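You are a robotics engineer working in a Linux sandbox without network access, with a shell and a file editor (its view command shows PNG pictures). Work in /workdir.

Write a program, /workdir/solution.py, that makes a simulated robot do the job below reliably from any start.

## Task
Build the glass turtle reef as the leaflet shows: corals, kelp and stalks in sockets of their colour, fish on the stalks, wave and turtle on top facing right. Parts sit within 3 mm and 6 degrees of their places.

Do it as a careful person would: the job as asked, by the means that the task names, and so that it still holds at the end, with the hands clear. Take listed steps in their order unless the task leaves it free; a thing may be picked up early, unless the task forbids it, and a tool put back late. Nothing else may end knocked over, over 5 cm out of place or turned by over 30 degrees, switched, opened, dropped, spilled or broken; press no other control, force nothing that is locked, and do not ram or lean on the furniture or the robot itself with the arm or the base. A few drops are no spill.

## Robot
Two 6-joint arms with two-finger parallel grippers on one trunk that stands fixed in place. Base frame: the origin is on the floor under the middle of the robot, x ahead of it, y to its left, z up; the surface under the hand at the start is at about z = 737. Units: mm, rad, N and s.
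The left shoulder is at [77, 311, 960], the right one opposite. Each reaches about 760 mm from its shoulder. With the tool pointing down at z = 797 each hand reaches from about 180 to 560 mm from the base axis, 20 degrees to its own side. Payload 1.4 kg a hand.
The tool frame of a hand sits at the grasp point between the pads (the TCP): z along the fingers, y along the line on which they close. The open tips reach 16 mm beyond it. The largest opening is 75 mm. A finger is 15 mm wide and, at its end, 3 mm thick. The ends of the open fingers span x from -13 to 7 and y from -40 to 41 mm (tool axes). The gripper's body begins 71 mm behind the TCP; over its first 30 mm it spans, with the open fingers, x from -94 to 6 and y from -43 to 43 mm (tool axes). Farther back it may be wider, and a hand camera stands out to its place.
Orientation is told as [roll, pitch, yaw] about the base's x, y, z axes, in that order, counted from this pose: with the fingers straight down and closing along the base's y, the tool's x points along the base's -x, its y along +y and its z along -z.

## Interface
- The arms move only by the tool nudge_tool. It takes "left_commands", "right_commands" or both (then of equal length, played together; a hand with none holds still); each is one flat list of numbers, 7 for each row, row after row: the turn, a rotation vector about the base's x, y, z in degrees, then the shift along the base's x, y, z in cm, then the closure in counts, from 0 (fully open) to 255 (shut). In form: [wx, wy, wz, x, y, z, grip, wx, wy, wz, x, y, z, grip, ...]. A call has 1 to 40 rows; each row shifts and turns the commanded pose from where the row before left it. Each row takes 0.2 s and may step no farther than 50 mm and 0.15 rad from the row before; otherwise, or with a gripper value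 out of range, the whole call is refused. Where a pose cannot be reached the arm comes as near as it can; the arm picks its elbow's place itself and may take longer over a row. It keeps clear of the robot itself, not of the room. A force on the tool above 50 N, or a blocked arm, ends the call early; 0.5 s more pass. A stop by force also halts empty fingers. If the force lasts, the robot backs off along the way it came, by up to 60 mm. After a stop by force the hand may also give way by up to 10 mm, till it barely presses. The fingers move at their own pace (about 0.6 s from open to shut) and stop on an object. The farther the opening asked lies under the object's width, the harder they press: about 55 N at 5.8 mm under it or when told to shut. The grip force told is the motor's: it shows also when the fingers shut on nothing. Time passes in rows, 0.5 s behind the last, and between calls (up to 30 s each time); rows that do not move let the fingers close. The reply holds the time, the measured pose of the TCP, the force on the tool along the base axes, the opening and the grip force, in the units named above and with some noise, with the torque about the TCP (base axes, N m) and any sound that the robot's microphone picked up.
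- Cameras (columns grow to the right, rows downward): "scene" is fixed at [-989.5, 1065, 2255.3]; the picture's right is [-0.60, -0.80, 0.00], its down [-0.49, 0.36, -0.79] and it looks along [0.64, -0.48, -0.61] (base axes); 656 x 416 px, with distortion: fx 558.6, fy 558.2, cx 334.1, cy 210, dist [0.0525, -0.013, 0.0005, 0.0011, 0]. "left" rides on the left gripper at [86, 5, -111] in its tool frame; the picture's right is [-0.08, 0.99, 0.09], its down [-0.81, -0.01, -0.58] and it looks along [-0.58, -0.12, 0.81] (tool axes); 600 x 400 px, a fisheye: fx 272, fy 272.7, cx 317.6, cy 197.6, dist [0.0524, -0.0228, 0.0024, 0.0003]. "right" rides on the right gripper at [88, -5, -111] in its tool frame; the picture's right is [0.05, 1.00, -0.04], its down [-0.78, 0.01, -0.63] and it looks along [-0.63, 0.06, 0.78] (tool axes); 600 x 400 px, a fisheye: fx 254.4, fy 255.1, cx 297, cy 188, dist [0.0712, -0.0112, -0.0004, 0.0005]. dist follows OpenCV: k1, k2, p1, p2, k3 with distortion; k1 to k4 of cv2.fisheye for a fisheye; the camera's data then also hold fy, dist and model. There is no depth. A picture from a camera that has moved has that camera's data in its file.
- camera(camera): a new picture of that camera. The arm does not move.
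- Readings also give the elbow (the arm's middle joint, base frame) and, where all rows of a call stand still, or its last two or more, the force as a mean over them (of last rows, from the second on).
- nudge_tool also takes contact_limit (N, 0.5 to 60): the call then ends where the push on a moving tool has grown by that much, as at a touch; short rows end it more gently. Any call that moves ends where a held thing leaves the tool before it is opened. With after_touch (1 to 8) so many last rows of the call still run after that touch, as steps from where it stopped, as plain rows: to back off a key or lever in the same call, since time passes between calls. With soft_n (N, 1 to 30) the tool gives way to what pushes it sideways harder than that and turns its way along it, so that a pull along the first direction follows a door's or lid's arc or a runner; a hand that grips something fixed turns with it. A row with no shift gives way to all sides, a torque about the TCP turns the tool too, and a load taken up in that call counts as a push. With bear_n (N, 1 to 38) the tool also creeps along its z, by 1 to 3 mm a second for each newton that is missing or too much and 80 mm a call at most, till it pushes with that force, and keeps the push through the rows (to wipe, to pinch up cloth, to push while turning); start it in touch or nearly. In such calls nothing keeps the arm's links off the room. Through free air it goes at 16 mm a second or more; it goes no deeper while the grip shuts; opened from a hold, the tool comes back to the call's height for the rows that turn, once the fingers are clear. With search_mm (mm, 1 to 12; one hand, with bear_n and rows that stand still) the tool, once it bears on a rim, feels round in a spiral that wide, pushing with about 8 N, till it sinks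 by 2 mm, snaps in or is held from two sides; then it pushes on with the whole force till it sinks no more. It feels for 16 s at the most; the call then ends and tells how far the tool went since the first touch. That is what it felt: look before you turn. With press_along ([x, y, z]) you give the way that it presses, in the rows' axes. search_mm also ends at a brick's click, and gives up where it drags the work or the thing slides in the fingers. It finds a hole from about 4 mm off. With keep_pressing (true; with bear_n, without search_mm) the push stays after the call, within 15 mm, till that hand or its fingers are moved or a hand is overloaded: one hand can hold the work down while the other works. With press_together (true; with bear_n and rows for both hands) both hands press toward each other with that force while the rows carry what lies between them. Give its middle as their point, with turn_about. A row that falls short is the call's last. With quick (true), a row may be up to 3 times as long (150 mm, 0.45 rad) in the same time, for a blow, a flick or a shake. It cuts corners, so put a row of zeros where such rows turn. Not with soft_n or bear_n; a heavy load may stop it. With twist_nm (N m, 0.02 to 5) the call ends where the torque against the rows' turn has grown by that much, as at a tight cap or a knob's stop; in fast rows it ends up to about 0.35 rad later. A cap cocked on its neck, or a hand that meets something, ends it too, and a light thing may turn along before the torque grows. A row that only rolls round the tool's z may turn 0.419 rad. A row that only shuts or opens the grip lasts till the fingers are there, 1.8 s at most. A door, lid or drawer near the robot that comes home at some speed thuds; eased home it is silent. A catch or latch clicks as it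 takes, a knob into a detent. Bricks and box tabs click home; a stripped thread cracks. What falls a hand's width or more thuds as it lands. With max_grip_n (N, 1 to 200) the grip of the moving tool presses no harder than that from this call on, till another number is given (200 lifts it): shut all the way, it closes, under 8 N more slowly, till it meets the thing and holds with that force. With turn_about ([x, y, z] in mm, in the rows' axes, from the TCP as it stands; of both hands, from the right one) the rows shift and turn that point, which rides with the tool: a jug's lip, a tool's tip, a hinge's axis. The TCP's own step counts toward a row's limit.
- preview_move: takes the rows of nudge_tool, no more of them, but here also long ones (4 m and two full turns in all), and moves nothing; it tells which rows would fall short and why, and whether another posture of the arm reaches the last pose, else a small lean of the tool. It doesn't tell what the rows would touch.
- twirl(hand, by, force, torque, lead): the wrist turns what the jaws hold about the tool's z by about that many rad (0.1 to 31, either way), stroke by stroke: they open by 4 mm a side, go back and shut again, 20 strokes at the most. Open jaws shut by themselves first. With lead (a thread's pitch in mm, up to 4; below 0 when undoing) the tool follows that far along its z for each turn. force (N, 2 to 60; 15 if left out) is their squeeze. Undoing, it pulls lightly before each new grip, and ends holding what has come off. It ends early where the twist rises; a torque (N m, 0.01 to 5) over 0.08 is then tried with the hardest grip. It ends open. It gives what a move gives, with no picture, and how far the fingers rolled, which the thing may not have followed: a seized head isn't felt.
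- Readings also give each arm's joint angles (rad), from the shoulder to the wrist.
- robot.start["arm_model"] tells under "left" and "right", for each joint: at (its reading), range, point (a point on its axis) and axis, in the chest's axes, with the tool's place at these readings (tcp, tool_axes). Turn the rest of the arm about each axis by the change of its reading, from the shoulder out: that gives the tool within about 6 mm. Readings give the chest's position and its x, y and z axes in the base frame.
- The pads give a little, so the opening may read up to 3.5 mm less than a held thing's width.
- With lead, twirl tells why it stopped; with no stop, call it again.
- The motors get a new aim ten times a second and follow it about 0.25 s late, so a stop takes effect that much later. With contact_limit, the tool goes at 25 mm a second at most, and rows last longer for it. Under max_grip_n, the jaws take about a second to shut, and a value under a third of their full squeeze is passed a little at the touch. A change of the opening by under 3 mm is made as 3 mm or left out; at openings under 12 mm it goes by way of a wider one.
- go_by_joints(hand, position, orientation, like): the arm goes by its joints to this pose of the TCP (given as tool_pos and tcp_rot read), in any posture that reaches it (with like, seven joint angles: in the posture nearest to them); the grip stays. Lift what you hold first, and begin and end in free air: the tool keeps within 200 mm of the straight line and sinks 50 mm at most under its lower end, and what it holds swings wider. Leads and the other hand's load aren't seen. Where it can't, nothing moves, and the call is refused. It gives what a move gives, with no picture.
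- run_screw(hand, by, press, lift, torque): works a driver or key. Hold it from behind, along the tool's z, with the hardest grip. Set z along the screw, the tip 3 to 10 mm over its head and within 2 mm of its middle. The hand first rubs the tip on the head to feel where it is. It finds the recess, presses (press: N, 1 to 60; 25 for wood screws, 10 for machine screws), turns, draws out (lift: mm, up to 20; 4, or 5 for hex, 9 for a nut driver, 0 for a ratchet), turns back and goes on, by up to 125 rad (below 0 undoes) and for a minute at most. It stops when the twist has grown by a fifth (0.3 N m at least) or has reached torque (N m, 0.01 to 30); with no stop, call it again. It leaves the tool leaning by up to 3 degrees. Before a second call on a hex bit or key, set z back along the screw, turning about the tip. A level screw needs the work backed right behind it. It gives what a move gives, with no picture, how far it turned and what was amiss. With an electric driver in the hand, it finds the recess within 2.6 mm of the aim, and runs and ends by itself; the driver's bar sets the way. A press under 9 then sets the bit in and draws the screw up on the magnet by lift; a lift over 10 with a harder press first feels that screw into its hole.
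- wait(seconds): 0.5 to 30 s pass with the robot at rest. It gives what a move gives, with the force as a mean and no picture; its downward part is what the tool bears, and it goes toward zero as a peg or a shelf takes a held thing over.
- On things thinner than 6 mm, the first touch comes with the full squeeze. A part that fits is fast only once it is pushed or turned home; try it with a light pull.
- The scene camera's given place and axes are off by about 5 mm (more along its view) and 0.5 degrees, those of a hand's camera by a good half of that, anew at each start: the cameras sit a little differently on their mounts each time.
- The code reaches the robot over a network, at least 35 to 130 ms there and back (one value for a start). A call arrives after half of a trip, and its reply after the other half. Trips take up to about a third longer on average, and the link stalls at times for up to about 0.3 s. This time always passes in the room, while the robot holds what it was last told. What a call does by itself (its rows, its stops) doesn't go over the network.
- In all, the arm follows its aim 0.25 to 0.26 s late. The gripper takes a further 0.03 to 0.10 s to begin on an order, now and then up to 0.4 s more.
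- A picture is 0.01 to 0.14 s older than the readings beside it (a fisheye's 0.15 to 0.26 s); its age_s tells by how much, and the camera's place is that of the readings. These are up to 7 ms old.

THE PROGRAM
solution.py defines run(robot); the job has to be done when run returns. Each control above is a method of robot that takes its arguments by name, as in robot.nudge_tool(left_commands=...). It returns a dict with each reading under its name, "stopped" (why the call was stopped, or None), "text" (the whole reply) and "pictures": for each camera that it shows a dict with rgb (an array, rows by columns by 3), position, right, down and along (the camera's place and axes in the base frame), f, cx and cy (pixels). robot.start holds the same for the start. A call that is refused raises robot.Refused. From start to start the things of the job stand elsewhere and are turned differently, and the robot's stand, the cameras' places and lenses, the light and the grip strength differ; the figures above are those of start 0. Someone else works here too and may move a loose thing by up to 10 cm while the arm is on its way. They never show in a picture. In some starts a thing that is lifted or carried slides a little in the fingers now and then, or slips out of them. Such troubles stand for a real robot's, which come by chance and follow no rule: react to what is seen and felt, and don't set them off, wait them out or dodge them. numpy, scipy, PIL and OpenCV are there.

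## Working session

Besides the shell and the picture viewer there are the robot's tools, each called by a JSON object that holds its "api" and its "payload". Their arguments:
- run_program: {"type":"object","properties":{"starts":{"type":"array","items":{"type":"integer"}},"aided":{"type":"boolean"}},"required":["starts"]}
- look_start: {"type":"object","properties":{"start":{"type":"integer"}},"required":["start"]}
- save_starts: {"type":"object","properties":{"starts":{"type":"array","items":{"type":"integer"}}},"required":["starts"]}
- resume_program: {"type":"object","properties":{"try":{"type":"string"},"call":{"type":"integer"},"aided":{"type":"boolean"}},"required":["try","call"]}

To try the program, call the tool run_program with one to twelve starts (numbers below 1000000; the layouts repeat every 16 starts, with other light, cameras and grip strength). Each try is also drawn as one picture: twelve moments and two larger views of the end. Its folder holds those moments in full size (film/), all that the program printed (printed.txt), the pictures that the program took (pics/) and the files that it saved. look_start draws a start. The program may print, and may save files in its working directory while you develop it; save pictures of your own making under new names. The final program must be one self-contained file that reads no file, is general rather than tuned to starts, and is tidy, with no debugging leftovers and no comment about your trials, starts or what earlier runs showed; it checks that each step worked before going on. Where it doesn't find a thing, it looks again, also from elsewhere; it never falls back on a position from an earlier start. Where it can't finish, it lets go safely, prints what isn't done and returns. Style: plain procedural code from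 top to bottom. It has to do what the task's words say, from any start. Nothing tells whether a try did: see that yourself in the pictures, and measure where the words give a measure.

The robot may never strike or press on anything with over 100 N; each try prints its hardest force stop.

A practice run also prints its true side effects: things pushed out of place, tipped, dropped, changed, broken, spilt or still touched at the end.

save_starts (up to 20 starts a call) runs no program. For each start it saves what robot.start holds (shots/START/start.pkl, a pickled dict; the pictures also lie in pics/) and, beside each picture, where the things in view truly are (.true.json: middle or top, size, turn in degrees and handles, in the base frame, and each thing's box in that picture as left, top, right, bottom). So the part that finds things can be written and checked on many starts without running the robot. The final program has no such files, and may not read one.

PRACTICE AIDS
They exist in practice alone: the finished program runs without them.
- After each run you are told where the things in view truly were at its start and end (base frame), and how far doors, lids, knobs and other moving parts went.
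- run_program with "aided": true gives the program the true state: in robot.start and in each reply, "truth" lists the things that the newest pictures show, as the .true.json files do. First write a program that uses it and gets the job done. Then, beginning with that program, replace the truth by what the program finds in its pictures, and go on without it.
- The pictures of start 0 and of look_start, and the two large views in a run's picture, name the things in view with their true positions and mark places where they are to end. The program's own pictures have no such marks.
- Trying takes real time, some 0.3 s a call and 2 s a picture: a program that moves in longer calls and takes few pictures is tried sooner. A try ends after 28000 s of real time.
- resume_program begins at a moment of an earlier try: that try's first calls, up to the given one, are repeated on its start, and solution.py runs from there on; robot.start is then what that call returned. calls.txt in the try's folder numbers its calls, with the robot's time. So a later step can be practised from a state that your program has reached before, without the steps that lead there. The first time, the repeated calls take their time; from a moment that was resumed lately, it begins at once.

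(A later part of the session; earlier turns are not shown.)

```bash
cd /workdir; ls; ls src dev runs; wc -l src/* dev/*.py
```

```text
dev
pics
runs
shots
solution.py
src
start0
tmp
dev:
ba0.py
base0.py
base1.py
boards.json
build.py
cal1.py
fing.py
fing2.py
fit0.py
harness.py
kin0.py
kinfit.py
model.json
mont.py
ortho.py
t1.py
t_ik.py
x_survey.py

runs:
002_start0
004_start1
005_start1
006_start1
006_start10
006_start7
007_start1

src:
a_geom.py
b_kit.py
c_state.py
d_see.py
f_move.py
  162 src/a_geom.py
   64 src/b_kit.py
  117 src/c_state.py
  195 src/d_see.py
   47 src/f_move.py
   24 dev/ba0.py
   33 dev/base0.py
   45 dev/base1.py
    9 dev/build.py
   27 dev/cal1.py
   23 dev/fing.py
   36 dev/fing2.py
  111 dev/fit0.py
   33 dev/harness.py
   17 dev/kin0.py
   32 dev/kinfit.py
   19 dev/mont.py
   30 dev/ortho.py
   10 dev/t1.py
   27 dev/t_ik.py
   27 dev/x_survey.py
 1088 total
```

```bash
cd /workdir; cat src/a_geom.py src/b_kit.py src/c_state.py
```

```text
import cv2
import numpy as np
from scipy import ndimage
from scipy.optimize import least_squares
from scipy.spatial.transform import Rotation

# ---------------------------------------------------------------- poses (4 x 4, mm)

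HANDS = ("left", "right")
DOWN = np.diag([-1.0, 1.0, -1.0])
EX, EY, EZ = np.eye(3)


def unit(v):
    return v / (np.linalg.norm(v, axis=-1, keepdims=True) + 1e-12)


def turn(vector):
    return cv2.Rodrigues(np.array(vector, float))[0]


def turn_vector(matrix):
    return Rotation.from_matrix(matrix).as_rotvec()


def pose(axes=None, place=(0, 0, 0)):
    axes = np.eye(3) if axes is None else np.asarray(axes)
    place = np.asarray(place, float)
    out = np.zeros(np.broadcast_shapes(axes.shape[:-2], place.shape[:-1]) + (4, 4))
    out[..., :3, :3] = axes
    out[..., :3, 3] = place
    out[..., 3, 3] = 1
    return out


def inverse(t):
    return np.linalg.inv(t)


def apply(t, points):
    return np.asarray(points, float) @ t[:3, :3].T + t[:3, 3]


def shifted(t, by):
    out = np.array(t)
    out[..., :3, 3] += by
    return out


def nudged(t, step):
    """The pose turned about its own origin by step[:3] and shifted by step[3:], both in outer axes."""
    return pose(turn(step[:3]) @ t[:3, :3], t[:3, 3] + step[3:6])


def difference(a, b):
    """The step that nudges b into a."""
    return np.r_[turn_vector(a[:3, :3] @ b[:3, :3].T), a[:3, 3] - b[:3, 3]]


def wrap(angle):
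    return (angle + np.pi) % (2 * np.pi) - np.pi


def tool_axes(yaw, lean):
    """Fingers that close on a level line and lean from straight down toward the heading yaw."""
    yaw, lean = np.broadcast_arrays(np.asarray(yaw, float), np.asarray(lean, float))
    y = np.stack([-np.sin(yaw), np.cos(yaw), 0 * yaw], -1)
    z = np.stack([np.cos(yaw) * np.sin(lean), np.sin(yaw) * np.sin(lean), -np.cos(lean)], -1)
    return np.stack([np.cross(y, z), y, z], -1)


# ---------------------------------------------------------------- the arms

ARM_FOOT = {"left": np.array([60.0, 300.0, 960.0]), "right": np.array([60.0, -300.0, 960.0])}
LINKS = np.array([[0, 0, 0], [20, 0, 0], [0, 0, 264], [-60, 0, 245], [0, 0, 74], [0, 0, 0], [44, 0, 166.3]], float)
AXES = np.array([EZ, EY, EY, EY, -EX, EZ])
JOINT_LOW = np.array([-2.0, -1.45, 0.45, -1.47, -1.45, -1.98])
JOINT_HIGH = np.array([2.0, 1.98, 2.95, 1.47, 1.45, 1.98])


def arm_chain(hand, q):
    """The tool's pose, and each joint's point and axis."""
    axes, place, points, directions = np.eye(3), ARM_FOOT[hand], [], []
    for j in range(6):
        place = place + axes @ LINKS[j]
        points.append(place)
        directions.append(axes @ AXES[j])
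        axes = axes @ turn(AXES[j] * q[j])
    return pose(axes, place + axes @ LINKS[6]), np.array(points), np.array(directions)


def arm_joints(hand, t):
    """Joint angles for tool poses, and how far (rad) they stay inside their ranges; below 0 is out of reach."""
    x, z = t[..., :3, 0], t[..., :3, 2]
    wrist = t[..., :3, 3] - LINKS[6, 0] * x - LINKS[6, 2] * z - ARM_FOOT[hand]
    q1 = np.arctan2(wrist[..., 1], wrist[..., 0])
    out = np.stack([np.cos(q1), np.sin(q1), 0 * q1], -1)
    side = np.cross(EZ, out)
    slope = np.arctan2((z * out).sum(-1), z[..., 2]) % (2 * np.pi)
    q5 = np.arcsin(np.clip((z * side).sum(-1), -1, 1))
    ahead = np.hypot(wrist[..., 0], wrist[..., 1]) - LINKS[1, 0] - LINKS[4, 2] * np.sin(slope)
    up = wrist[..., 2] - LINKS[4, 2] * np.cos(slope)
    upper, fore = LINKS[2, 2], np.linalg.norm(LINKS[3])
    cosine = (ahead ** 2 + up ** 2 - upper ** 2 - fore ** 2) / (2 * upper * fore)
    bend = np.arccos(np.clip(cosine, -1, 1))
    q2 = np.arctan2(ahead, up) - np.arctan2(fore * np.sin(bend), upper + fore * np.cos(bend))
    q3 = bend - np.arctan2(LINKS[3, 0], LINKS[3, 2])
    x0 = out * np.cos(slope)[..., None] - EZ * np.sin(slope)[..., None]
    q6 = np.arctan2((np.cross(x0, x) * z).sum(-1), (x0 * x).sum(-1))
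    q = np.stack([q1, q2, q3, slope - q2 - q3, q5, q6], -1)
    room = np.minimum(q - JOINT_LOW, JOINT_HIGH - q).min(-1) - np.maximum(cosine - 1, 0)
    return q, room


# ---------------------------------------------------------------- cameras


def camera_pose(picture):
    axes = np.column_stack([picture["right"], picture["down"], picture["along"]])
    return pose(Rotation.from_matrix(axes).as_matrix(), picture["position"])


def project(lens, points):
    """Pixels of points given in the camera's axes."""
    k = lens["dist"]
    x, y, z = points[..., 0], points[..., 1], points[..., 2]
    if lens["model"] == "fisheye":
        r = np.hypot(x, y) + 1e-9
        angle = np.minimum(np.arctan2(r, z), 1.7)
        a2 = angle * angle
        gain = angle * (1 + a2 * (k[0] + a2 * (k[1] + a2 * (k[2] + a2 * k[3])))) / r
        u, v = x * gain, y * gain
    else:
        x, y = x / np.maximum(z, 1), y / np.maximum(z, 1)
        r2 = np.minimum(x * x + y * y, 1.5)
        gain = 1 + r2 * (k[0] + r2 * (k[1] + r2 * k[4]))
        u = x * gain + 2 * k[2] * x * y + k[3] * (r2 + 2 * x * x)
        v = y * gain + k[2] * (r2 + 2 * y * y) + 2 * k[3] * x * y
    return np.stack([lens["f"] * u + lens["cx"], lens["fy"] * v + lens["cy"]], -1)


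def rays(lens, pixels):
    """Unit directions, in the camera's axes, through pixels of a fisheye."""
    k = lens["dist"]
    pixels = np.asarray(pixels, float)
    u, v = (pixels[..., 0] - lens["cx"]) / lens["f"], (pixels[..., 1] - lens["cy"]) / lens["fy"]
    r = np.hypot(u, v) + 1e-9
    angle = r
    for _ in range(8):
        a2 = angle * angle
        angle = r / (1 + a2 * (k[0] + a2 * (k[1] + a2 * (k[2] + a2 * k[3]))))
    return np.stack([u / r * np.sin(angle), v / r * np.sin(angle), np.cos(angle)], -1)


def sample(image, pixels):
    """The image between its pixels; 0 outside."""
    flat = np.asarray(pixels, np.float32).reshape(-1, 2)
    count = len(flat)
    grid = np.zeros((count // 512 + 1, 512, 2), np.float32)
    grid.reshape(-1, 2)[:count] = flat
    values = cv2.remap(image, grid, None, cv2.INTER_LINEAR)
    return values.reshape((-1,) + image.shape[2:])[:count].reshape(np.shape(pixels)[:-1] + image.shape[2:])


# ---------------------------------------------------------------- the kit
# Board frame: origin on the mat under the middle between the racks, x away from the robot, y to its left.
# These are the kit's proportions; its size and place are measured at each start.

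COLOURS = dict(mat=(82, 80, 80), table=(168, 165, 162), wood=(188, 142, 96), sand=(226, 214, 188),
               label=(212, 203, 178), hole=(60, 45, 30), gold=(150, 102, 36), teal=(72, 178, 170),
               orange=(222, 130, 76), green=(78, 147, 66), purple=(145, 87, 172), pink=(222, 118, 164),
               yellow=(230, 205, 82))
SOCKETS = np.array([
    (67.30, 0.83), (63.37, 32.97), (51.00, 63.77), (28.33, 87.49), (-3.67, 93.43),
    (-31.61, 76.34), (-48.42, 48.64), (-56.41, 16.35), (-56.29, -17.18), (-48.15, -49.25),
    (-31.16, -76.80), (-3.15, -93.54), (28.86, -87.22), (51.25, -63.17), (63.54, -32.33)])
RINGS = "teal orange green purple teal orange pink yellow yellow pink purple teal orange green purple".split()
RACK_HOLES = np.array([(x, y) for x in (-66.0, 0.0, 66.0) for y in (-265, -215, -165, 165, 215, 265)])
RACK_TOP, BASE_TOP, TABLE_TOP = 17.1, 19.6, -9.5
MAT = (-197.8, 103.9, -292.4, 292.6)
RACKS = [(-80.9, 81.6, 150.0, 280.4), (-80.9, 81.6, -280.4, -150.0)]
MOUND_SLOT = np.array([5.0, 0.0, 40.2])
WAVE_STAND = np.array([-146.05, 80.25, 18.9])
BASE_RADII = np.array([77.3, 109.5])
CLEATS = [(-79.3, 0.0, 180.0), (-57.5, 81.5, 145.0), (5.0, 115.5, 90.0), (67.5, 81.5, 35.0),
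          (-57.5, -81.5, -145.0), (5.0, -115.5, -90.0), (67.5, -81.5, -35.0)]
CLEAT_SIZE = (5.5, 11.3, 7.5)


def board_edges():
    """Points on the board's sharp edges: place, outward direction, inner and outer colour, strictness."""
    rows = []

    def oval(middle, radii, count, inner, outer, strict):
        for a in np.arange(count) * 2 * np.pi / count:
            way = np.array([np.cos(a), np.sin(a)])
            rows.append(np.r_[middle + np.r_[way * radii, 0], unit(way / radii), 0,
                              COLOURS[inner], COLOURS[outer], strict])

    def frame(middle, half, gap, inner, outer, strict, yaw=0.0):
        axes = turn(EZ * np.radians(yaw)).T
        for k in (0, 1):
            count = max(2, round(2 * half[1 - k] / gap) - 1)
            for side in (-1, 1):
                for along in np.linspace(-1, 1, count + 2)[1:-1]:
                    rows.append(np.r_[middle + axes[k] * side * half[k] + axes[1 - k] * along * half[1 - k],
                                      axes[k] * side, COLOURS[inner], COLOURS[outer], strict])

    def slab(box, z, *look):
        frame(np.array([sum(box[:2]) / 2, sum(box[2:]) / 2, z]), ((box[1] - box[0]) / 2, (box[3] - box[2]) / 2), *look)

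    for place, colour in zip(SOCKETS, RINGS):
        oval(np.r_[place, BASE_TOP], 10.66, 20, colour, "sand", 0.8)
    oval(np.r_[MOUND_SLOT[:2], BASE_TOP], BASE_RADII, 64, "sand", "mat", 0.1)
    for rack in RACKS:
        slab(rack, RACK_TOP, 6, "wood", "mat", 0.2)
    slab(MAT, 0, 9, "mat", "table", 0.2)
    slab((-195.5, -180.0, 198.1, 284.1), 0, 6, "label", "mat", 0.7)
    slab((-43.9, -34.5, -13.3, 13.3), BASE_TOP, 4, "gold", "sand", 0.7)
    frame(WAVE_STAND, (18.8, 17.1), 5, "wood", "mat", 0.2)
    frame(WAVE_STAND, (7.85, 5.0), 3, "hole", "wood", 0.2)
    frame(MOUND_SLOT, (7.57, 4.71), 3, "hole", "sand", 0.6)
    return np.array(rows)


EDGES = board_edges()


# ---------------------------------------------------------------- where the hands truly are
# The readings come from the motors. Every hand picture of the board tells the camera's true pose, and all
# of them together tell the board's place and size and each arm's joint zeros, footing and camera seat.

JOB = {}
ARM = {}
PLAY = np.radians([0.07, 0.0, 0.0, 0.0, 0.06, 0.05])
ARM_SPREAD = np.r_[np.radians([0.5, 0.5, 0.6, 2.5, 2.5, 3.0]), np.radians([0.3, 1.0, 0.3]), 5, 4, 5,
                   np.radians([0.25] * 3), 2.5, 2.5, 2.5]
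SLOT = {"left": slice(5, 23), "right": slice(23, 41)}


def read_pose(hand):
    reading = JOB["reading"]
    return pose(Rotation.from_euler("xyz", reading[hand + "_tcp_rot"]).as_matrix() @ DOWN, reading[hand + "_tool_pos"])


def opening(hand):
    return JOB["reading"][hand + "_opening"]


def size():
    return JOB["fit"][4]


def begin(robot):
    usual = np.r_[470.0, 0.0, 755.0, 0.0, 1.0, np.zeros(36)]
    JOB.update(robot=robot, reading=robot.start, fit=usual.copy(), usual=usual, sightings=[], things=[], views=[],
               spread=np.r_[300.0, 300.0, 20.0, 1.0, 0.04, ARM_SPREAD, ARM_SPREAD])
    for hand in HANDS:
        now = read_pose(hand)
        ARM[hand] = dict(command=now, grip=0, slack=np.zeros(6), held=None, last=None,
                         seat=inverse(now) @ camera_pose(robot.start["pictures"][hand]),
                         lens=robot.start["pictures"][hand])


def board_from_base(hand=None, fit=None):
    fit = JOB["fit"] if fit is None else fit
    footing = nudged(np.eye(4), fit[SLOT[hand]][6:12]) if hand else np.eye(4)
    return footing @ inverse(pose(turn(EZ * fit[3]), fit[:3]))


def camera_seat(hand, fit=None):
    return nudged(ARM[hand]["seat"], (JOB["fit"] if fit is None else fit)[SLOT[hand]][12:18])


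def joint_errors(hand, q, fit=None):
    """What the joints' zeros and the sag under the arm's weight add to their readings."""
    slope = q[..., 1] + q[..., 2] + q[..., 3]
    sag = np.zeros(np.shape(q))
    sag[..., 1] = 0.005 * np.sin(q[..., 1])
    sag[..., 3] = 0.011 * np.sin(slope) * np.cos(q[..., 4])
    sag[..., 4] = 0.003 * np.cos(slope) * np.sin(q[..., 4])
    return sag + (JOB["fit"] if fit is None else fit)[SLOT[hand]][:6]


def true_pose(hand, q, fit=None):
    return board_from_base(hand, fit) @ arm_chain(hand, q + joint_errors(hand, q, fit))[0]


def motor_joints(hand, tools):
    """Joint readings that bring the tool to poses on the board, and the room left in the joints' ranges."""
    q, _ = arm_joints(hand, inverse(board_from_base(hand)) @ tools)
    q = q - joint_errors(hand, q)
    return q, np.minimum(q - JOINT_LOW, JOINT_HIGH - q).min(-1)


def local_error(hand, tool):
    """What the last picture showed beyond the fit, fading with the way from there."""
    if ARM[hand]["last"] is None:
        return np.zeros(6)
    there, error = ARM[hand]["last"]
    way = difference(tool, there)
    return error * np.exp(-(np.linalg.norm(way[3:]) / 120) ** 2 - (np.linalg.norm(way[:3]) / 0.6) ** 2)


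def tool_now(hand):
    tool = true_pose(hand, arm_joints(hand, read_pose(hand))[0] + ARM[hand]["slack"])
    return nudged(tool, local_error(hand, tool))


def wobble(hand, q):
    """The covariance of what the fit can't foretell of a camera's pose."""
    camera = true_pose(hand, q) @ camera_seat(hand)
    steps = np.array([difference(true_pose(hand, q + e) @ camera_seat(hand), camera)
                      for e in np.diag(np.radians([0.07, 0.05, 0.05, 0.07, 0.07, 0.08]))])
    return steps.T @ steps + np.diag([0.0006] * 3 + [0.25] * 3) ** 2


def sighting_error(sighting, fit):
    seen = pose(sighting["camera"][:3, :3], sighting["camera"][:3, 3] * fit[4] / sighting["size"])
    return difference(true_pose(sighting["hand"], sighting["q"], fit) @ camera_seat(sighting["hand"], fit), seen)


def sighting_slopes(sighting):
    slopes, error = np.zeros((6, 41)), sighting_error(sighting, JOB["fit"])
    for k in [*range(5), *range(41)[SLOT[sighting["hand"]]]]:
        slopes[:, k] = (sighting_error(sighting, JOB["fit"] + 1e-5 * np.eye(41)[k]) - error) / 1e-5
    return slopes


def refit():
    few = len(JOB["sightings"]) < 12
    for _ in range(3 if few else 1):
        stiffness = np.diag(JOB["spread"] ** -2.0)
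        pull = stiffness @ (JOB["fit"] - JOB["usual"])
        for sighting in JOB["sightings"]:
            if few or "slopes" not in sighting:
                sighting["slopes"] = sighting_slopes(sighting)
            error = sighting_error(sighting, JOB["fit"])
            weight = sighting["weight"] / (1 if few else 1 + error @ sighting["weight"] @ error / 30)
            stiffness += sighting["slopes"].T @ weight @ sighting["slopes"]
            pull += sighting["slopes"].T @ weight @ error
        JOB["doubt"] = np.linalg.inv(stiffness)
        JOB["fit"] = JOB["fit"] - JOB["doubt"] @ pull
```

```bash
cd /workdir; cat src/d_see.py src/f_move.py dev/harness.py dev/build.py dev/x_survey.py
```

```text
# ---------------------------------------------------------------- pictures

OPPONENT = np.array([[1, -1, 0], [0.5, 0.5, -1], [0.2, 0.2, 0.2]], np.float32).T
FINGER_EDGE = np.array([(7, 19.0, -45), (7, 6.5, -15.5), (7, 1.4, 13), (7, -0.5, 13),
                        (-4, -0.5, 13), (-18, -0.2, -1), (-38, 1.1, -21)])
FINGER_HULLS = [[(8, -1, 15), (8, 3, 15), (-5, -1, 15), (-5, 3, 15), (8, -1, -16), (8, 7, -16), (-36, -1, -16)],
                [(8, 7, -15), (8, -1, -15), (-36, -1, -16), (8, 21, -45), (8, 27, -62), (-95, -1, -46),
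                 (8, -1, -75), (8, 27, -75), (-95, -1, -75)]]


def box_corners(low, high):
    return np.array([(x, y, z) for x in (low[0], high[0]) for y in (low[1], high[1]) for z in (low[2], high[2])], float)


def tone(rgb):
    return np.log(np.asarray(rgb, np.float32) + 12) @ OPPONENT


def paint(mask, lens, hulls, value=1):
    """Fills in convex bodies that are given in the camera's axes."""
    for hull in hulls:
        if (hull[:, 2] > 0.1 * np.linalg.norm(hull, axis=1)).all():
            cv2.fillConvexPoly(mask, cv2.convexHull((project(lens, hull) * 8).round().astype(np.int32)), value, shift=3)
    return mask


def hand_hulls(gap):
    fingers = [(np.array(hull) + EY * gap / 2) * (1, side, 1) for hull in FINGER_HULLS for side in (-1, 1)]
    return fingers + [box_corners((-95, y, -90), (9, y + 24, -47)) for y in (-48, -24, 0, 24)]


def open_sight(hand, lens):
    """The pixels of a hand's camera that its own gripper and the lens's rim leave free."""
    rows, columns = np.indices(lens["rgb"].shape[:2])
    hidden = (np.hypot(columns - lens["cx"], rows - lens["cy"]) > 1.1 * lens["f"]).astype(np.uint8)
    seat = inverse(camera_seat(hand))
    hulls = hand_hulls(opening(hand)) + [box_corners((-80, -36, -150), (-8, 36, -80))]
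    return 1 - cv2.dilate(paint(hidden, lens, [apply(seat, hull) for hull in hulls]), np.ones((3, 3)))


def peak(values, index):
    """Where between its neighbours each row's value at index peaks."""
    index = np.clip(index, 1, values.shape[1] - 2)
    a, b, c = (values[np.arange(len(index)), index + k] for k in (-1, 0, 1))
    return index + np.clip(0.5 * (a - c) / np.minimum(a - 2 * b + c, -1e-6), -1, 1)


def find_board_edges(view, camera, free, reach):
    """For the model's edge points that show: the point, the pixel where its edge is seen, and the edge's normal."""
    points, outward, back = EDGES[:, :3] * size(), EDGES[:, 3:6], inverse(camera)
    pixels = project(view, apply(back, points))
    along = unit(project(view, apply(back, points + np.cross(EZ, outward))) - pixels)
    normal = along[:, ::-1] * (1, -1)
    spread = ((project(view, apply(back, points + outward)) - pixels) * normal).sum(1)
    normal *= np.sign(spread)[:, None]
    steps = np.arange(-reach - 2, reach + 2.01, 0.5)
    grid = pixels[:, None] + normal[:, None] * steps[:, None]
    profile = sum(sample(view["image"], grid + along[:, None] * k) for k in (-1, 0, 1)) / 3
    visible = sample(free, grid) > 0.99
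    wanted = tone(EDGES[:, 6:9]) - tone(EDGES[:, 9:12])
    change = tone(profile[:, :-8]) - tone(profile[:, 8:])
    match = (change * unit(wanted)[:, None]).sum(2)
    good = (match > EDGES[:, 12:13] * np.linalg.norm(change, axis=2)) & visible[:, :-8] & visible[:, 8:]
    good &= match > 0.25 * np.linalg.norm(wanted, axis=1)[:, None]
    slope = np.linalg.norm(profile[:, 2:-6] - profile[:, 6:-2], axis=2)
    good &= slope >= ndimage.maximum_filter1d(slope, 3, axis=1, mode="constant", cval=1e9)
    score = good * slope * np.exp(-0.5 * (steps[4:-4] / reach) ** 2)
    offset = steps[4] + 0.5 * peak(slope, score.argmax(1))
    expected = visible[:, len(steps) // 2] & (abs(spread) > 0.3)
    found = expected & (score.max(1) > 8)
    return points[found], (pixels + normal * offset[:, None])[found], normal[found], expected.sum()


def edge_misses(view, camera, points, pixels, normals):
    """How many pixels each point lies off its edge, and how that changes as the point shifts."""
    local = apply(inverse(camera), points + np.r_[np.zeros((1, 3)), 0.01 * np.eye(3)][:, None])
    miss = ((project(view, local) - pixels) * normals).sum(-1)
    return miss[0], (miss[1:] - miss[0]).T / 0.01


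def fit_camera(view, camera, guess, doubt, free, reaches):
    """Lays the board's edges on the picture. Gives the pose, how firmly they hold it, and how many fit of how many."""
    hold = np.linalg.inv(doubt)
    for reach in reaches:
        points, pixels, normals, expected = find_board_edges(view, camera, free, reach)
        for _ in range(4):
            miss, slope = edge_misses(view, camera, points, pixels, normals)
            slopes = -np.c_[np.cross(points - camera[:3, 3], slope), slope]
            weight = 1 / (1 + (miss / (0.3 * reach)) ** 2) ** 2 / (0.2 * reach) ** 2
            firmness = slopes.T @ (slopes * weight[:, None])
            pull = slopes.T @ (weight * miss) + hold @ difference(camera, guess)
            camera = nudged(camera, -np.linalg.solve(firmness + hold, pull))
    return camera, firmness, (abs(miss) < 0.7).sum(), expected


def search_camera(view, guess, doubt, free):
    """Finds the board from a rough guess: ever narrower draws of poses, scored by the colours they expect."""
    flat = np.array([(x, y, 0) for x in range(-185, 100, 28) for y in range(-280, 290, 28)], float)
    on_rack = (abs(flat[:, 0]) < RACKS[0][1]) & (abs(flat[:, 1]) > RACKS[0][2])
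    on_base = np.linalg.norm((flat[:, :2] - MOUND_SLOT[:2]) / BASE_RADII, axis=1) < 1
    flat[:, 2] = RACK_TOP * (on_rack | on_base)
    names = np.where(on_rack, "wood", np.where(on_base, "sand", "mat"))
    edges = EDGES[::3]
    wanted = tone(np.r_[[COLOURS[name] for name in names], edges[:, 6:9], edges[:, 9:12]]) * (1, 1, 1.5)
    random, middle, scatter = np.random.default_rng(0), np.zeros(6), doubt
    for count, blur in ((9000, 9), (2500, 7), (1200, 5), (800, 4), (600, 3), (600, 2), (600, 1.5), (600, 1.5)):
        apart = edges[:, 3:6] * np.where(edges[:, 12:13] > 0.5, 2.5, 2 * blur)
        points = np.r_[flat, edges[:, :3] - apart, edges[:, :3] + apart] * size()
        image = tone(cv2.GaussianBlur(view["image"], (0, 0), blur)) * np.float32((1, 1, 1.5))
        steps = random.multivariate_normal(middle, scatter, count, method="cholesky")
        scores = []
        for part in np.array_split(steps, count // 300):
            axes = Rotation.from_rotvec(part[:, :3]).as_matrix() @ guess[:3, :3]
            pixels = project(view, ((points - guess[:3, 3] - part[:, None, 3:]) @ axes).astype(np.float32))
            shown = sample(free, pixels)[..., None]
            total = shown.sum(1, keepdims=True) + 1e-3
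            a, b = ((c - (c * shown).sum(1, keepdims=True) / total) * shown for c in (sample(image, pixels), wanted))
            alike = (a * b).sum((1, 2)) / np.sqrt((a * a).sum((1, 2)) * (b * b).sum((1, 2)) + 1e-6)
            scores.append(alike * np.minimum(total.ravel() / (0.4 * len(points)), 1))
        best = steps[np.argsort(-np.concatenate(scores))[:30]]
        middle = best[:10].mean(0)
        scatter = 1.3 * np.cov(best.T) + 0.03 * scatter
    return nudged(guess, middle)


def look(hand, touching=False):
    """Takes a picture and works out from the board in it where the camera, and so the tool, truly is."""
    view = dict(JOB["robot"].camera(camera=hand)["pictures"][hand], hand=hand, gap=opening(hand))
    view["image"] = view["rgb"].astype(np.float32)
    view["sight"] = open_sight(hand, view)
    q = arm_joints(hand, camera_pose(view) @ inverse(ARM[hand]["seat"]))[0] + ARM[hand]["slack"]
    foretold = true_pose(hand, q)
    guess = foretold @ camera_seat(hand)
    sighting = dict(hand=hand, q=q, camera=guess, size=size())
    slopes, loose = sighting_slopes(sighting), wobble(hand, q)
    doubt = slopes @ JOB["doubt"] @ slopes.T + loose * (9 if touching else 2)
    free = (view["sight"] * (1 - covered(view, guess))).astype(np.float32)
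    unsure = np.trace(doubt[:3, :3]) > 0.02 ** 2 or np.trace(doubt[3:, 3:]) > 6 ** 2
    for searching in (True,) if unsure else (False, True):
        wide = doubt if unsure or not searching else 16 * doubt
        first = search_camera(view, guess, wide, free) if searching else guess
        camera, firmness, fitting, expected = fit_camera(view, first, guess, wide, free,
                                                         (12, 8, 5, 3, 2) if searching else (6, 3, 2))
        view["located"] = fitting > max(0.35 * expected, 100 if unsure else 25)
        if view["located"] or expected < 60:
            break
    view["camera"] = camera if view["located"] else nudged(foretold, local_error(hand, foretold)) @ camera_seat(hand)
    view["tool"] = view["camera"] @ inverse(camera_seat(hand))
    note("look", hand, "%d/%d" % (fitting, expected), "S" * searching, difference(view["tool"], foretold) * [57, 57, 57, 1, 1, 1], "" if view["located"] else "NOT LOCATED")  # DEV
    if view["located"]:
        if not touching:
            noise = np.linalg.inv(firmness + 0.01 * np.linalg.inv(doubt))
            JOB["sightings"].append(dict(sighting, camera=camera, weight=np.linalg.inv(loose + noise)))
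            refit()
        ARM[hand]["last"] = (view["tool"], difference(camera @ inverse(camera_seat(hand)), true_pose(hand, q)))
    balance(view)
    JOB["views"] = JOB["views"][-15:] + [view]
    keep_view(view)  # DEV
    return view


def seat_camera(hand, views):
    """Finds from the fingers' outlines where the camera sits on the hand."""
    pairs = zip(FINGER_EDGE, FINGER_EDGE[1:], (10, 10, 0, 2, 8, 6))
    edge = np.array([np.r_[a + (b - a) * t, unit(b - a)] for a, b, n in pairs for t in np.linspace(0, 1, n + 2)[1:-1]])
    seat, bloom = camera_seat(hand), 0.4
    for reach in (9, 4, 3):
        misses, slopes = [], []
        for view in views:
            for side in (-1, 1):
                points = (edge[:, :3] + EY * view["gap"] / 2) * (1, side, 1)
                pixels = project(view, apply(inverse(seat), points))
                ahead = project(view, apply(inverse(seat), points + 0.1 * side * edge[:, 3:] * (1, side, 1)))
                normals = unit(ahead - pixels)[:, ::-1] * (-1, 1)
                steps = np.arange(-reach - 1, reach + 1.01, 0.5)
                profile = sample(view["rgb"].astype(np.float32).mean(2), pixels[:, None] + normals[:, None] * steps[:, None])
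                rise = profile[:, 4:] - profile[:, :-4]
                seen = pixels + normals * (steps[2] + 0.5 * peak(rise, rise.argmax(1)))[:, None]
                miss, slope = edge_misses(view, seat, points, seen, normals)
                clear = (rise.max(1) > 22) & (profile[:, 0] < 0.6 * profile[:, -1])
                misses.append(miss[clear])
                slopes.append(-np.c_[slope, np.ones(len(slope))][clear])
        miss, slopes, step = np.concatenate(misses) - bloom, np.vstack(slopes), np.zeros(4)
        for _ in range(6):
            weight = 1 / (1 + ((miss + slopes @ step) / (0.2 * reach)) ** 2)
            step = -np.linalg.solve(slopes.T @ (slopes * weight[:, None]) + np.diag([0.2, 0.2, 0.2, 5]),
                                    slopes.T @ (weight * miss))
        seat, bloom = shifted(seat, step[:3]), bloom + step[3]
    note("seat", hand, seat[:3, 3] - ARM[hand]["seat"][:3, 3], "kin", JOB["fit"][SLOT[hand]][15:18], "bloom %.2f" % bloom, len(miss), "%.2f" % np.median(abs(miss)))  # DEV
    if (abs(miss) < 0.7).sum() > 60:
        JOB["usual"][SLOT[hand]][15:18] = seat[:3, 3] - ARM[hand]["seat"][:3, 3]
        JOB["spread"][SLOT[hand]][15:18] = 0.3, 0.15, 0.4
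        refit()


# ---------------------------------------------------------------- moving


def counts(gap):
    return float(np.clip(round(255 - gap * 3.375), 0, 255))


def play(hand, path, rest=1, **options):
    """Runs through poses of the motors, one a row; True if the hand was not stopped on the way."""
    arm = ARM[hand]
    path = list(path) or [arm["command"]]
    path += [path[-1]] * rest
    for first in range(0, len(path), 40):
        rows, q = [], arm_joints(hand, read_pose(hand))[0]
        for aim in path[first:first + 40]:
            step = difference(aim, arm["command"])
            rows += [*np.degrees(step[:3]).round(4), *(step[3:] / 10).round(4), arm["grip"]]
            arm["command"] = aim
        JOB["reading"] = JOB["robot"].nudge_tool(**{hand + "_commands": [float(v) for v in rows]}, **options)
        arm["slack"] = np.clip(arm["slack"] + q - arm_joints(hand, read_pose(hand))[0], -PLAY, PLAY)
        lag = difference(arm["command"], read_pose(hand))
        note(" move", hand, len(rows) // 7, "at", tool_now(hand)[:3, 3], "lag", lag[3:], "%.1f" % np.degrees(np.linalg.norm(lag[:3])), "F", JOB["reading"][hand + "_wrist_force"], "gap", opening(hand), JOB["reading"][hand + "_grasp_force"], JOB["reading"]["stopped"] or "", extra_text(JOB["reading"]))  # DEV
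        if JOB["reading"]["stopped"] or np.linalg.norm(lag[3:]) > 18 or np.linalg.norm(lag[:3]) > 0.12:
            arm["command"] = read_pose(hand)
            return False
    return True


def motor_pose(hand, tool):
    """The pose to command so that the tool truly gets to this pose on the board."""
    q = motor_joints(hand, nudged(tool, -local_error(hand, tool)))[0]
    link = arm_joints(hand, read_pose(hand))[0] + ARM[hand]["slack"]
    return arm_chain(hand, q - np.clip(ARM[hand]["slack"] + 3 * (link - q), -PLAY, PLAY))[0]


def line(a, b, stride, twist=0.1):
    """Poses from a (left out) to b, at most stride mm and twist rad apart."""
    way = difference(b, a)
    count = int(max(1, np.ceil(np.linalg.norm(way[3:]) / stride), np.ceil(np.linalg.norm(way[:3]) / twist)))
    return [nudged(a, way * k / count) for k in range(1, count + 1)]


def glide(hand, tool, stride=10.0, rest=1, **options):
    """A straight move to a pose on the board."""
    return play(hand, line(ARM[hand]["command"], motor_pose(hand, tool), stride), rest, **options)


# ---- development harness (never in the final file)
import pickle as _pickle, time as _time, traceback as _tb
np.set_printoptions(precision=2, suppress=True, linewidth=250)
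_REC = dict(calls=[], views=[], t0=_time.time())
def note(*a):
    print("[%d]" % len(_REC["calls"]), *a, file=_REC.get("out"))
def keep_view(v):
    _REC["views"].append(dict({k: x for k, x in v.items() if not (isinstance(x, np.ndarray) and x.size > 1000) and k != "masks"}, n=len(_REC["calls"]), size=size(), seat=camera_seat(v["hand"]), board=board_from_base()))
def extra_text(r):
    skip = ("left_", "right_", "chest", "time_s", "stopped", "text", "truth", "pictures", "left joints allow", "right joints allow")
    return {k: v for k, v in r.items() if not k.startswith(skip)} or ""
class _Rec:
    def __init__(s, robot): s.r = robot; s.start = robot.start; s.Refused = robot.Refused
    def __getattr__(s, name):
        def call(**kw):
            try: r = getattr(s.r, name)(**kw)
            except s.Refused as e:
                _REC["calls"].append((name, kw, str(e))); note("REFUSED", e); raise
            c = dict(r); c["pictures"] = {k: {a: b for a, b in p.items() if a != "rgb"} for k, p in r["pictures"].items()}
            _REC["calls"].append((name, kw, c))
            return r
        return call
_run = run
def run(robot):
    _REC["out"] = open("notes.txt", "w", buffering=1)
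    try: _run(_Rec(robot))
    except Exception:
        note(_tb.format_exc()); raise
    finally:
        note("real %.0f s cpu %.0f s" % (_time.time() - _REC["t0"], _time.process_time()))
        _pickle.dump(dict(start=robot.start, calls=_REC["calls"], views=_REC["views"], fit=JOB.get("fit"), things=JOB.get("things")), open("rec.pkl", "wb"))
import sys,glob,os
os.chdir('/workdir')
def source(final=False,extra=()):
    s=''.join(open(f).read() for f in sorted(glob.glob('src/*.py')))
    if final: return ''.join(l for l in s.splitlines(True) if not l.rstrip().endswith('# DEV'))
    return s+''.join('\n\n'+open(f).read() for f in extra)+open('dev/harness.py').read()
if __name__=='__main__':
    final=sys.argv[1:2]==['final']
    s=source(final,[] if final else sys.argv[1:]); compile(s,'solution.py','exec'); open('solution.py','w').write(s); print(len(s.splitlines()),'lines')
def covered(view, camera): return np.zeros(view["sight"].shape, np.uint8)
def balance(view): pass
def run(robot):
    begin(robot); refit()
    for hand, s in (("left", 1), ("right", -1)):
        ARM[hand]["grip"] = counts(20)
        a = ARM[hand]["command"]; b = pose(a[:3, :3], [max(a[0, 3], 280), a[1, 3], 1000])
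        play(hand, line(a, b, 35) + line(b, pose(tool_axes(-0.45 * s, 0.3), (390, 190 * s, 1030)), 35), 3)
    V = {h: [look(h)] for h in HANDS}
    for hand, s in (("right", -1), ("left", 1)):
        play(hand, line(ARM[hand]["command"], pose(DOWN, (270, 400 * s, 1010)), 35), 0)
    for hand, s in (("left", 1), ("right", -1)):
        for x, y, z, yaw, lean, gap in ((20, 215, 170, .6, .2, 60), (-60, 200, 160, -.9, .0, 25), (-110, 20, 170, -.3, -.1, 45), (10, 0, 160, .5, .4, 15), (-140, 90 * s, 130, -1.2, .1, 60), (-140, 70 * s, 130, 1.3, .1, 30)):
            p = np.array([x, y * s, z]); d = p - apply(board_from_base(), ARM_FOOT[hand]); az = np.arctan2(d[1], d[0])
            for k in range(9):
                T = pose(tool_axes(az + yaw * s * (1 - k / 8), lean + .08 * k), p - unit(d * [1, 1, 0]) * k * 12)
                if motor_joints(hand, T)[1] > 0.03: break
            ARM[hand]["grip"] = counts(gap)
            q0, q1 = arm_joints(hand, ARM[hand]["command"])[0], arm_joints(hand, motor_pose(hand, T))[0]
            n = int(len(line(ARM[hand]["command"], motor_pose(hand, T), 30)) * 1.3) + 1
            play(hand, [arm_chain(hand, q0 + (q1 - q0) * k / n)[0] for k in range(1, n + 1)], 3)
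            V[hand].append(look(hand))
            if gap == 45:
                for k in range(3): play(hand, [], 0); look(hand)
        seat_camera(hand, V[hand])
        play(hand, line(ARM[hand]["command"], pose(DOWN, (270, 400 * s, 1010)), 35), 0)
    note(JOB["fit"][:5], JOB["fit"][4])
```

{"api": "run_program", "payload": {"starts": [16,17,18]}}

```text
start 16: the program ran to its end; ended at 88 s after 44 calls; force stops 0; side effects: none; picture: runs/009_start16/film.png
truly, at the start (base frame, mm): brain coral middle [543.0, 255.0, 775.0], turned 19.0 degrees; anemone middle [455.0, 339.0, 777.0], turned 86.0 degrees; tube sponge middle [618.0, -72.0, 779.0], turned -102.0 degrees; fish stalk middle [575.0, -186.0, 785.0], turned -113.0 degrees; staghorn coral middle [509.0, -201.0, 780.0], turned 2.0 degrees; kelp frond middle [401.0, 275.0, 791.0], turned -88.0 degrees; tube sponge middle [477.0, 240.0, 779.0], turned -75.0 degrees; fish stalk middle [536.0, -64.0, 782.0], turned 141.0 degrees; staghorn coral middle [640.0, -171.0, 780.0], turned 16.0 degrees; kelp frond middle [412.0, 225.0, 791.0], turned -92.0 degrees; tube sponge middle [389.0, 324.0, 779.0], turned 180.0 degrees; fish stalk middle [477.0, -78.0, 782.0], turned -108.0 degrees; staghorn coral middle [564.0, -137.0, 780.0], turned -42.0 degrees; anemone middle [466.0, 290.0, 777.0], turned 79.0 degrees; brain coral middle [520.0, 354.0, 775.0], turned -88.0 degrees; little fish middle [322.0, 296.0, 771.0], turned -77.0 degrees
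truly, at the end (base frame, mm): brain coral middle [543.0, 255.0, 775.0], turned 19.0 degrees; anemone middle [455.0, 339.0, 777.0], turned 86.0 degrees; tube sponge middle [618.0, -72.0, 779.0], turned -102.0 degrees; fish stalk middle [575.0, -186.0, 785.0], turned -113.0 degrees; staghorn coral middle [509.0, -201.0, 780.0], turned 2.0 degrees; kelp frond middle [401.0, 275.0, 791.0], turned -88.0 degrees; tube sponge middle [477.0, 240.0, 779.0], turned -75.0 degrees; fish stalk middle [536.0, -64.0, 782.0], turned 141.0 degrees; staghorn coral middle [640.0, -171.0, 780.0], turned 16.0 degrees; kelp frond middle [412.0, 225.0, 791.0], turned -92.0 degrees; tube sponge middle [389.0, 324.0, 779.0], turned 180.0 degrees; fish stalk middle [477.0, -78.0, 782.0], turned -108.0 degrees; staghorn coral middle [564.0, -137.0, 780.0], turned -42.0 degrees; anemone middle [466.0, 290.0, 777.0], turned 79.0 degrees; brain coral middle [520.0, 354.0, 775.0], turned -88.0 degrees; little fish middle [322.0, 296.0, 771.0], turned -77.0 degrees

start 17: the program ran to its end; ended at 91 s after 44 calls; force stops 0; side effects: none; picture: runs/009_start17/film.png
truly, at the start (base frame, mm): brain coral middle [506.0, -209.0, 781.0], turned 161.0 degrees; anemone middle [501.0, 212.0, 783.0], turned 122.0 degrees; tube sponge middle [505.0, -112.0, 785.0], turned -31.0 degrees; fish stalk middle [444.0, -231.0, 788.0], turned 149.0 degrees; staghorn coral middle [437.0, 210.0, 786.0], turned -123.0 degrees; kelp frond middle [371.0, 308.0, 796.0], turned 36.0 degrees; tube sponge middle [372.0, 259.0, 785.0], turned 69.0 degrees; fish stalk middle [438.0, -87.0, 788.0], turned 49.0 degrees; staghorn coral middle [500.0, 309.0, 786.0], turned -28.0 degrees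; kelp frond middle [372.0, 210.0, 796.0], turned 154.0 degrees; tube sponge middle [441.0, -162.0, 785.0], turned 26.0 degrees; fish stalk middle [376.0, -113.0, 791.0], turned 30.0 degrees; staghorn coral middle [436.0, 309.0, 786.0], turned 160.0 degrees; anemone middle [436.0, 260.0, 783.0], turned 40.0 degrees; brain coral middle [377.0, -211.0, 781.0], turned 28.0 degrees; little fish middle [302.0, 295.0, 778.0], turned -89.0 degrees
truly, at the end (base frame, mm): brain coral middle [506.0, -209.0, 781.0], turned 161.0 degrees; anemone middle [501.0, 212.0, 783.0], turned 122.0 degrees; tube sponge middle [505.0, -112.0, 785.0], turned -31.0 degrees; fish stalk middle [444.0, -231.0, 788.0], turned 149.0 degrees; staghorn coral middle [437.0, 210.0, 786.0], turned -123.0 degrees; kelp frond middle [371.0, 308.0, 796.0], turned 36.0 degrees; tube sponge middle [372.0, 259.0, 785.0], turned 69.0 degrees; fish stalk middle [438.0, -87.0, 788.0], turned 49.0 degrees; staghorn coral middle [500.0, 309.0, 786.0], turned -28.0 degrees; kelp frond middle [372.0, 210.0, 796.0], turned 154.0 degrees; tube sponge middle [441.0, -162.0, 785.0], turned 26.0 degrees; fish stalk middle [376.0, -113.0, 791.0], turned 30.0 degrees; staghorn coral middle [436.0, 309.0, 786.0], turned 160.0 degrees; anemone middle [436.0, 260.0, 783.0], turned 40.0 degrees; brain coral middle [377.0, -211.0, 781.0], turned 28.0 degrees; little fish middle [302.0, 295.0, 778.0], turned -89.0 degrees

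start 18: the program ran to its end; ended at 88 s after 44 calls; force stops 0; side effects: none; picture: runs/009_start18/film.png
truly, at the start (base frame, mm): brain coral middle [429.0, 260.0, 772.0], turned 163.0 degrees; anemone middle [366.0, 207.0, 775.0], turned 127.0 degrees; tube sponge middle [518.0, -163.0, 776.0], turned 33.0 degrees; fish stalk middle [458.0, -265.0, 783.0], turned -36.0 degrees; staghorn coral middle [499.0, 165.0, 777.0], turned 74.0 degrees; kelp frond middle [363.0, 256.0, 788.0], turned 123.0 degrees; tube sponge middle [523.0, -261.0, 776.0], turned -147.0 degrees; fish stalk middle [452.0, -166.0, 783.0], turned 146.0 degrees; staghorn coral middle [494.0, 264.0, 777.0], turned 168.0 degrees; kelp frond middle [434.0, 160.0, 788.0], turned 128.0 degrees; tube sponge middle [369.0, 157.0, 776.0], turned -121.0 degrees; fish stalk middle [366.0, -175.0, 780.0], turned -95.0 degrees; staghorn coral middle [455.0, -216.0, 777.0], turned 144.0 degrees; anemone middle [431.0, 210.0, 775.0], turned -92.0 degrees; brain coral middle [393.0, -268.0, 772.0], turned 16.0 degrees; little fish middle [294.0, 240.0, 769.0], turned -87.0 degrees
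truly, at the end (base frame, mm): brain coral middle [429.0, 260.0, 772.0], turned 163.0 degrees; anemone middle [366.0, 207.0, 775.0], turned 127.0 degrees; tube sponge middle [518.0, -163.0, 776.0], turned 33.0 degrees; fish stalk middle [458.0, -265.0, 783.0], turned -36.0 degrees; staghorn coral middle [499.0, 165.0, 777.0], turned 74.0 degrees; kelp frond middle [363.0, 256.0, 788.0], turned 123.0 degrees; tube sponge middle [523.0, -261.0, 776.0], turned -147.0 degrees; fish stalk middle [452.0, -166.0, 783.0], turned 146.0 degrees; staghorn coral middle [494.0, 264.0, 777.0], turned 168.0 degrees; kelp frond middle [434.0, 160.0, 788.0], turned 128.0 degrees; tube sponge middle [369.0, 157.0, 776.0], turned -121.0 degrees; fish stalk middle [366.0, -175.0, 780.0], turned -95.0 degrees; staghorn coral middle [455.0, -216.0, 777.0], turned 144.0 degrees; anemone middle [431.0, 210.0, 775.0], turned -92.0 degrees; brain coral middle [393.0, -268.0, 772.0], turned 16.0 degrees; little fish middle [294.0, 240.0, 769.0], turned -87.0 degrees
```

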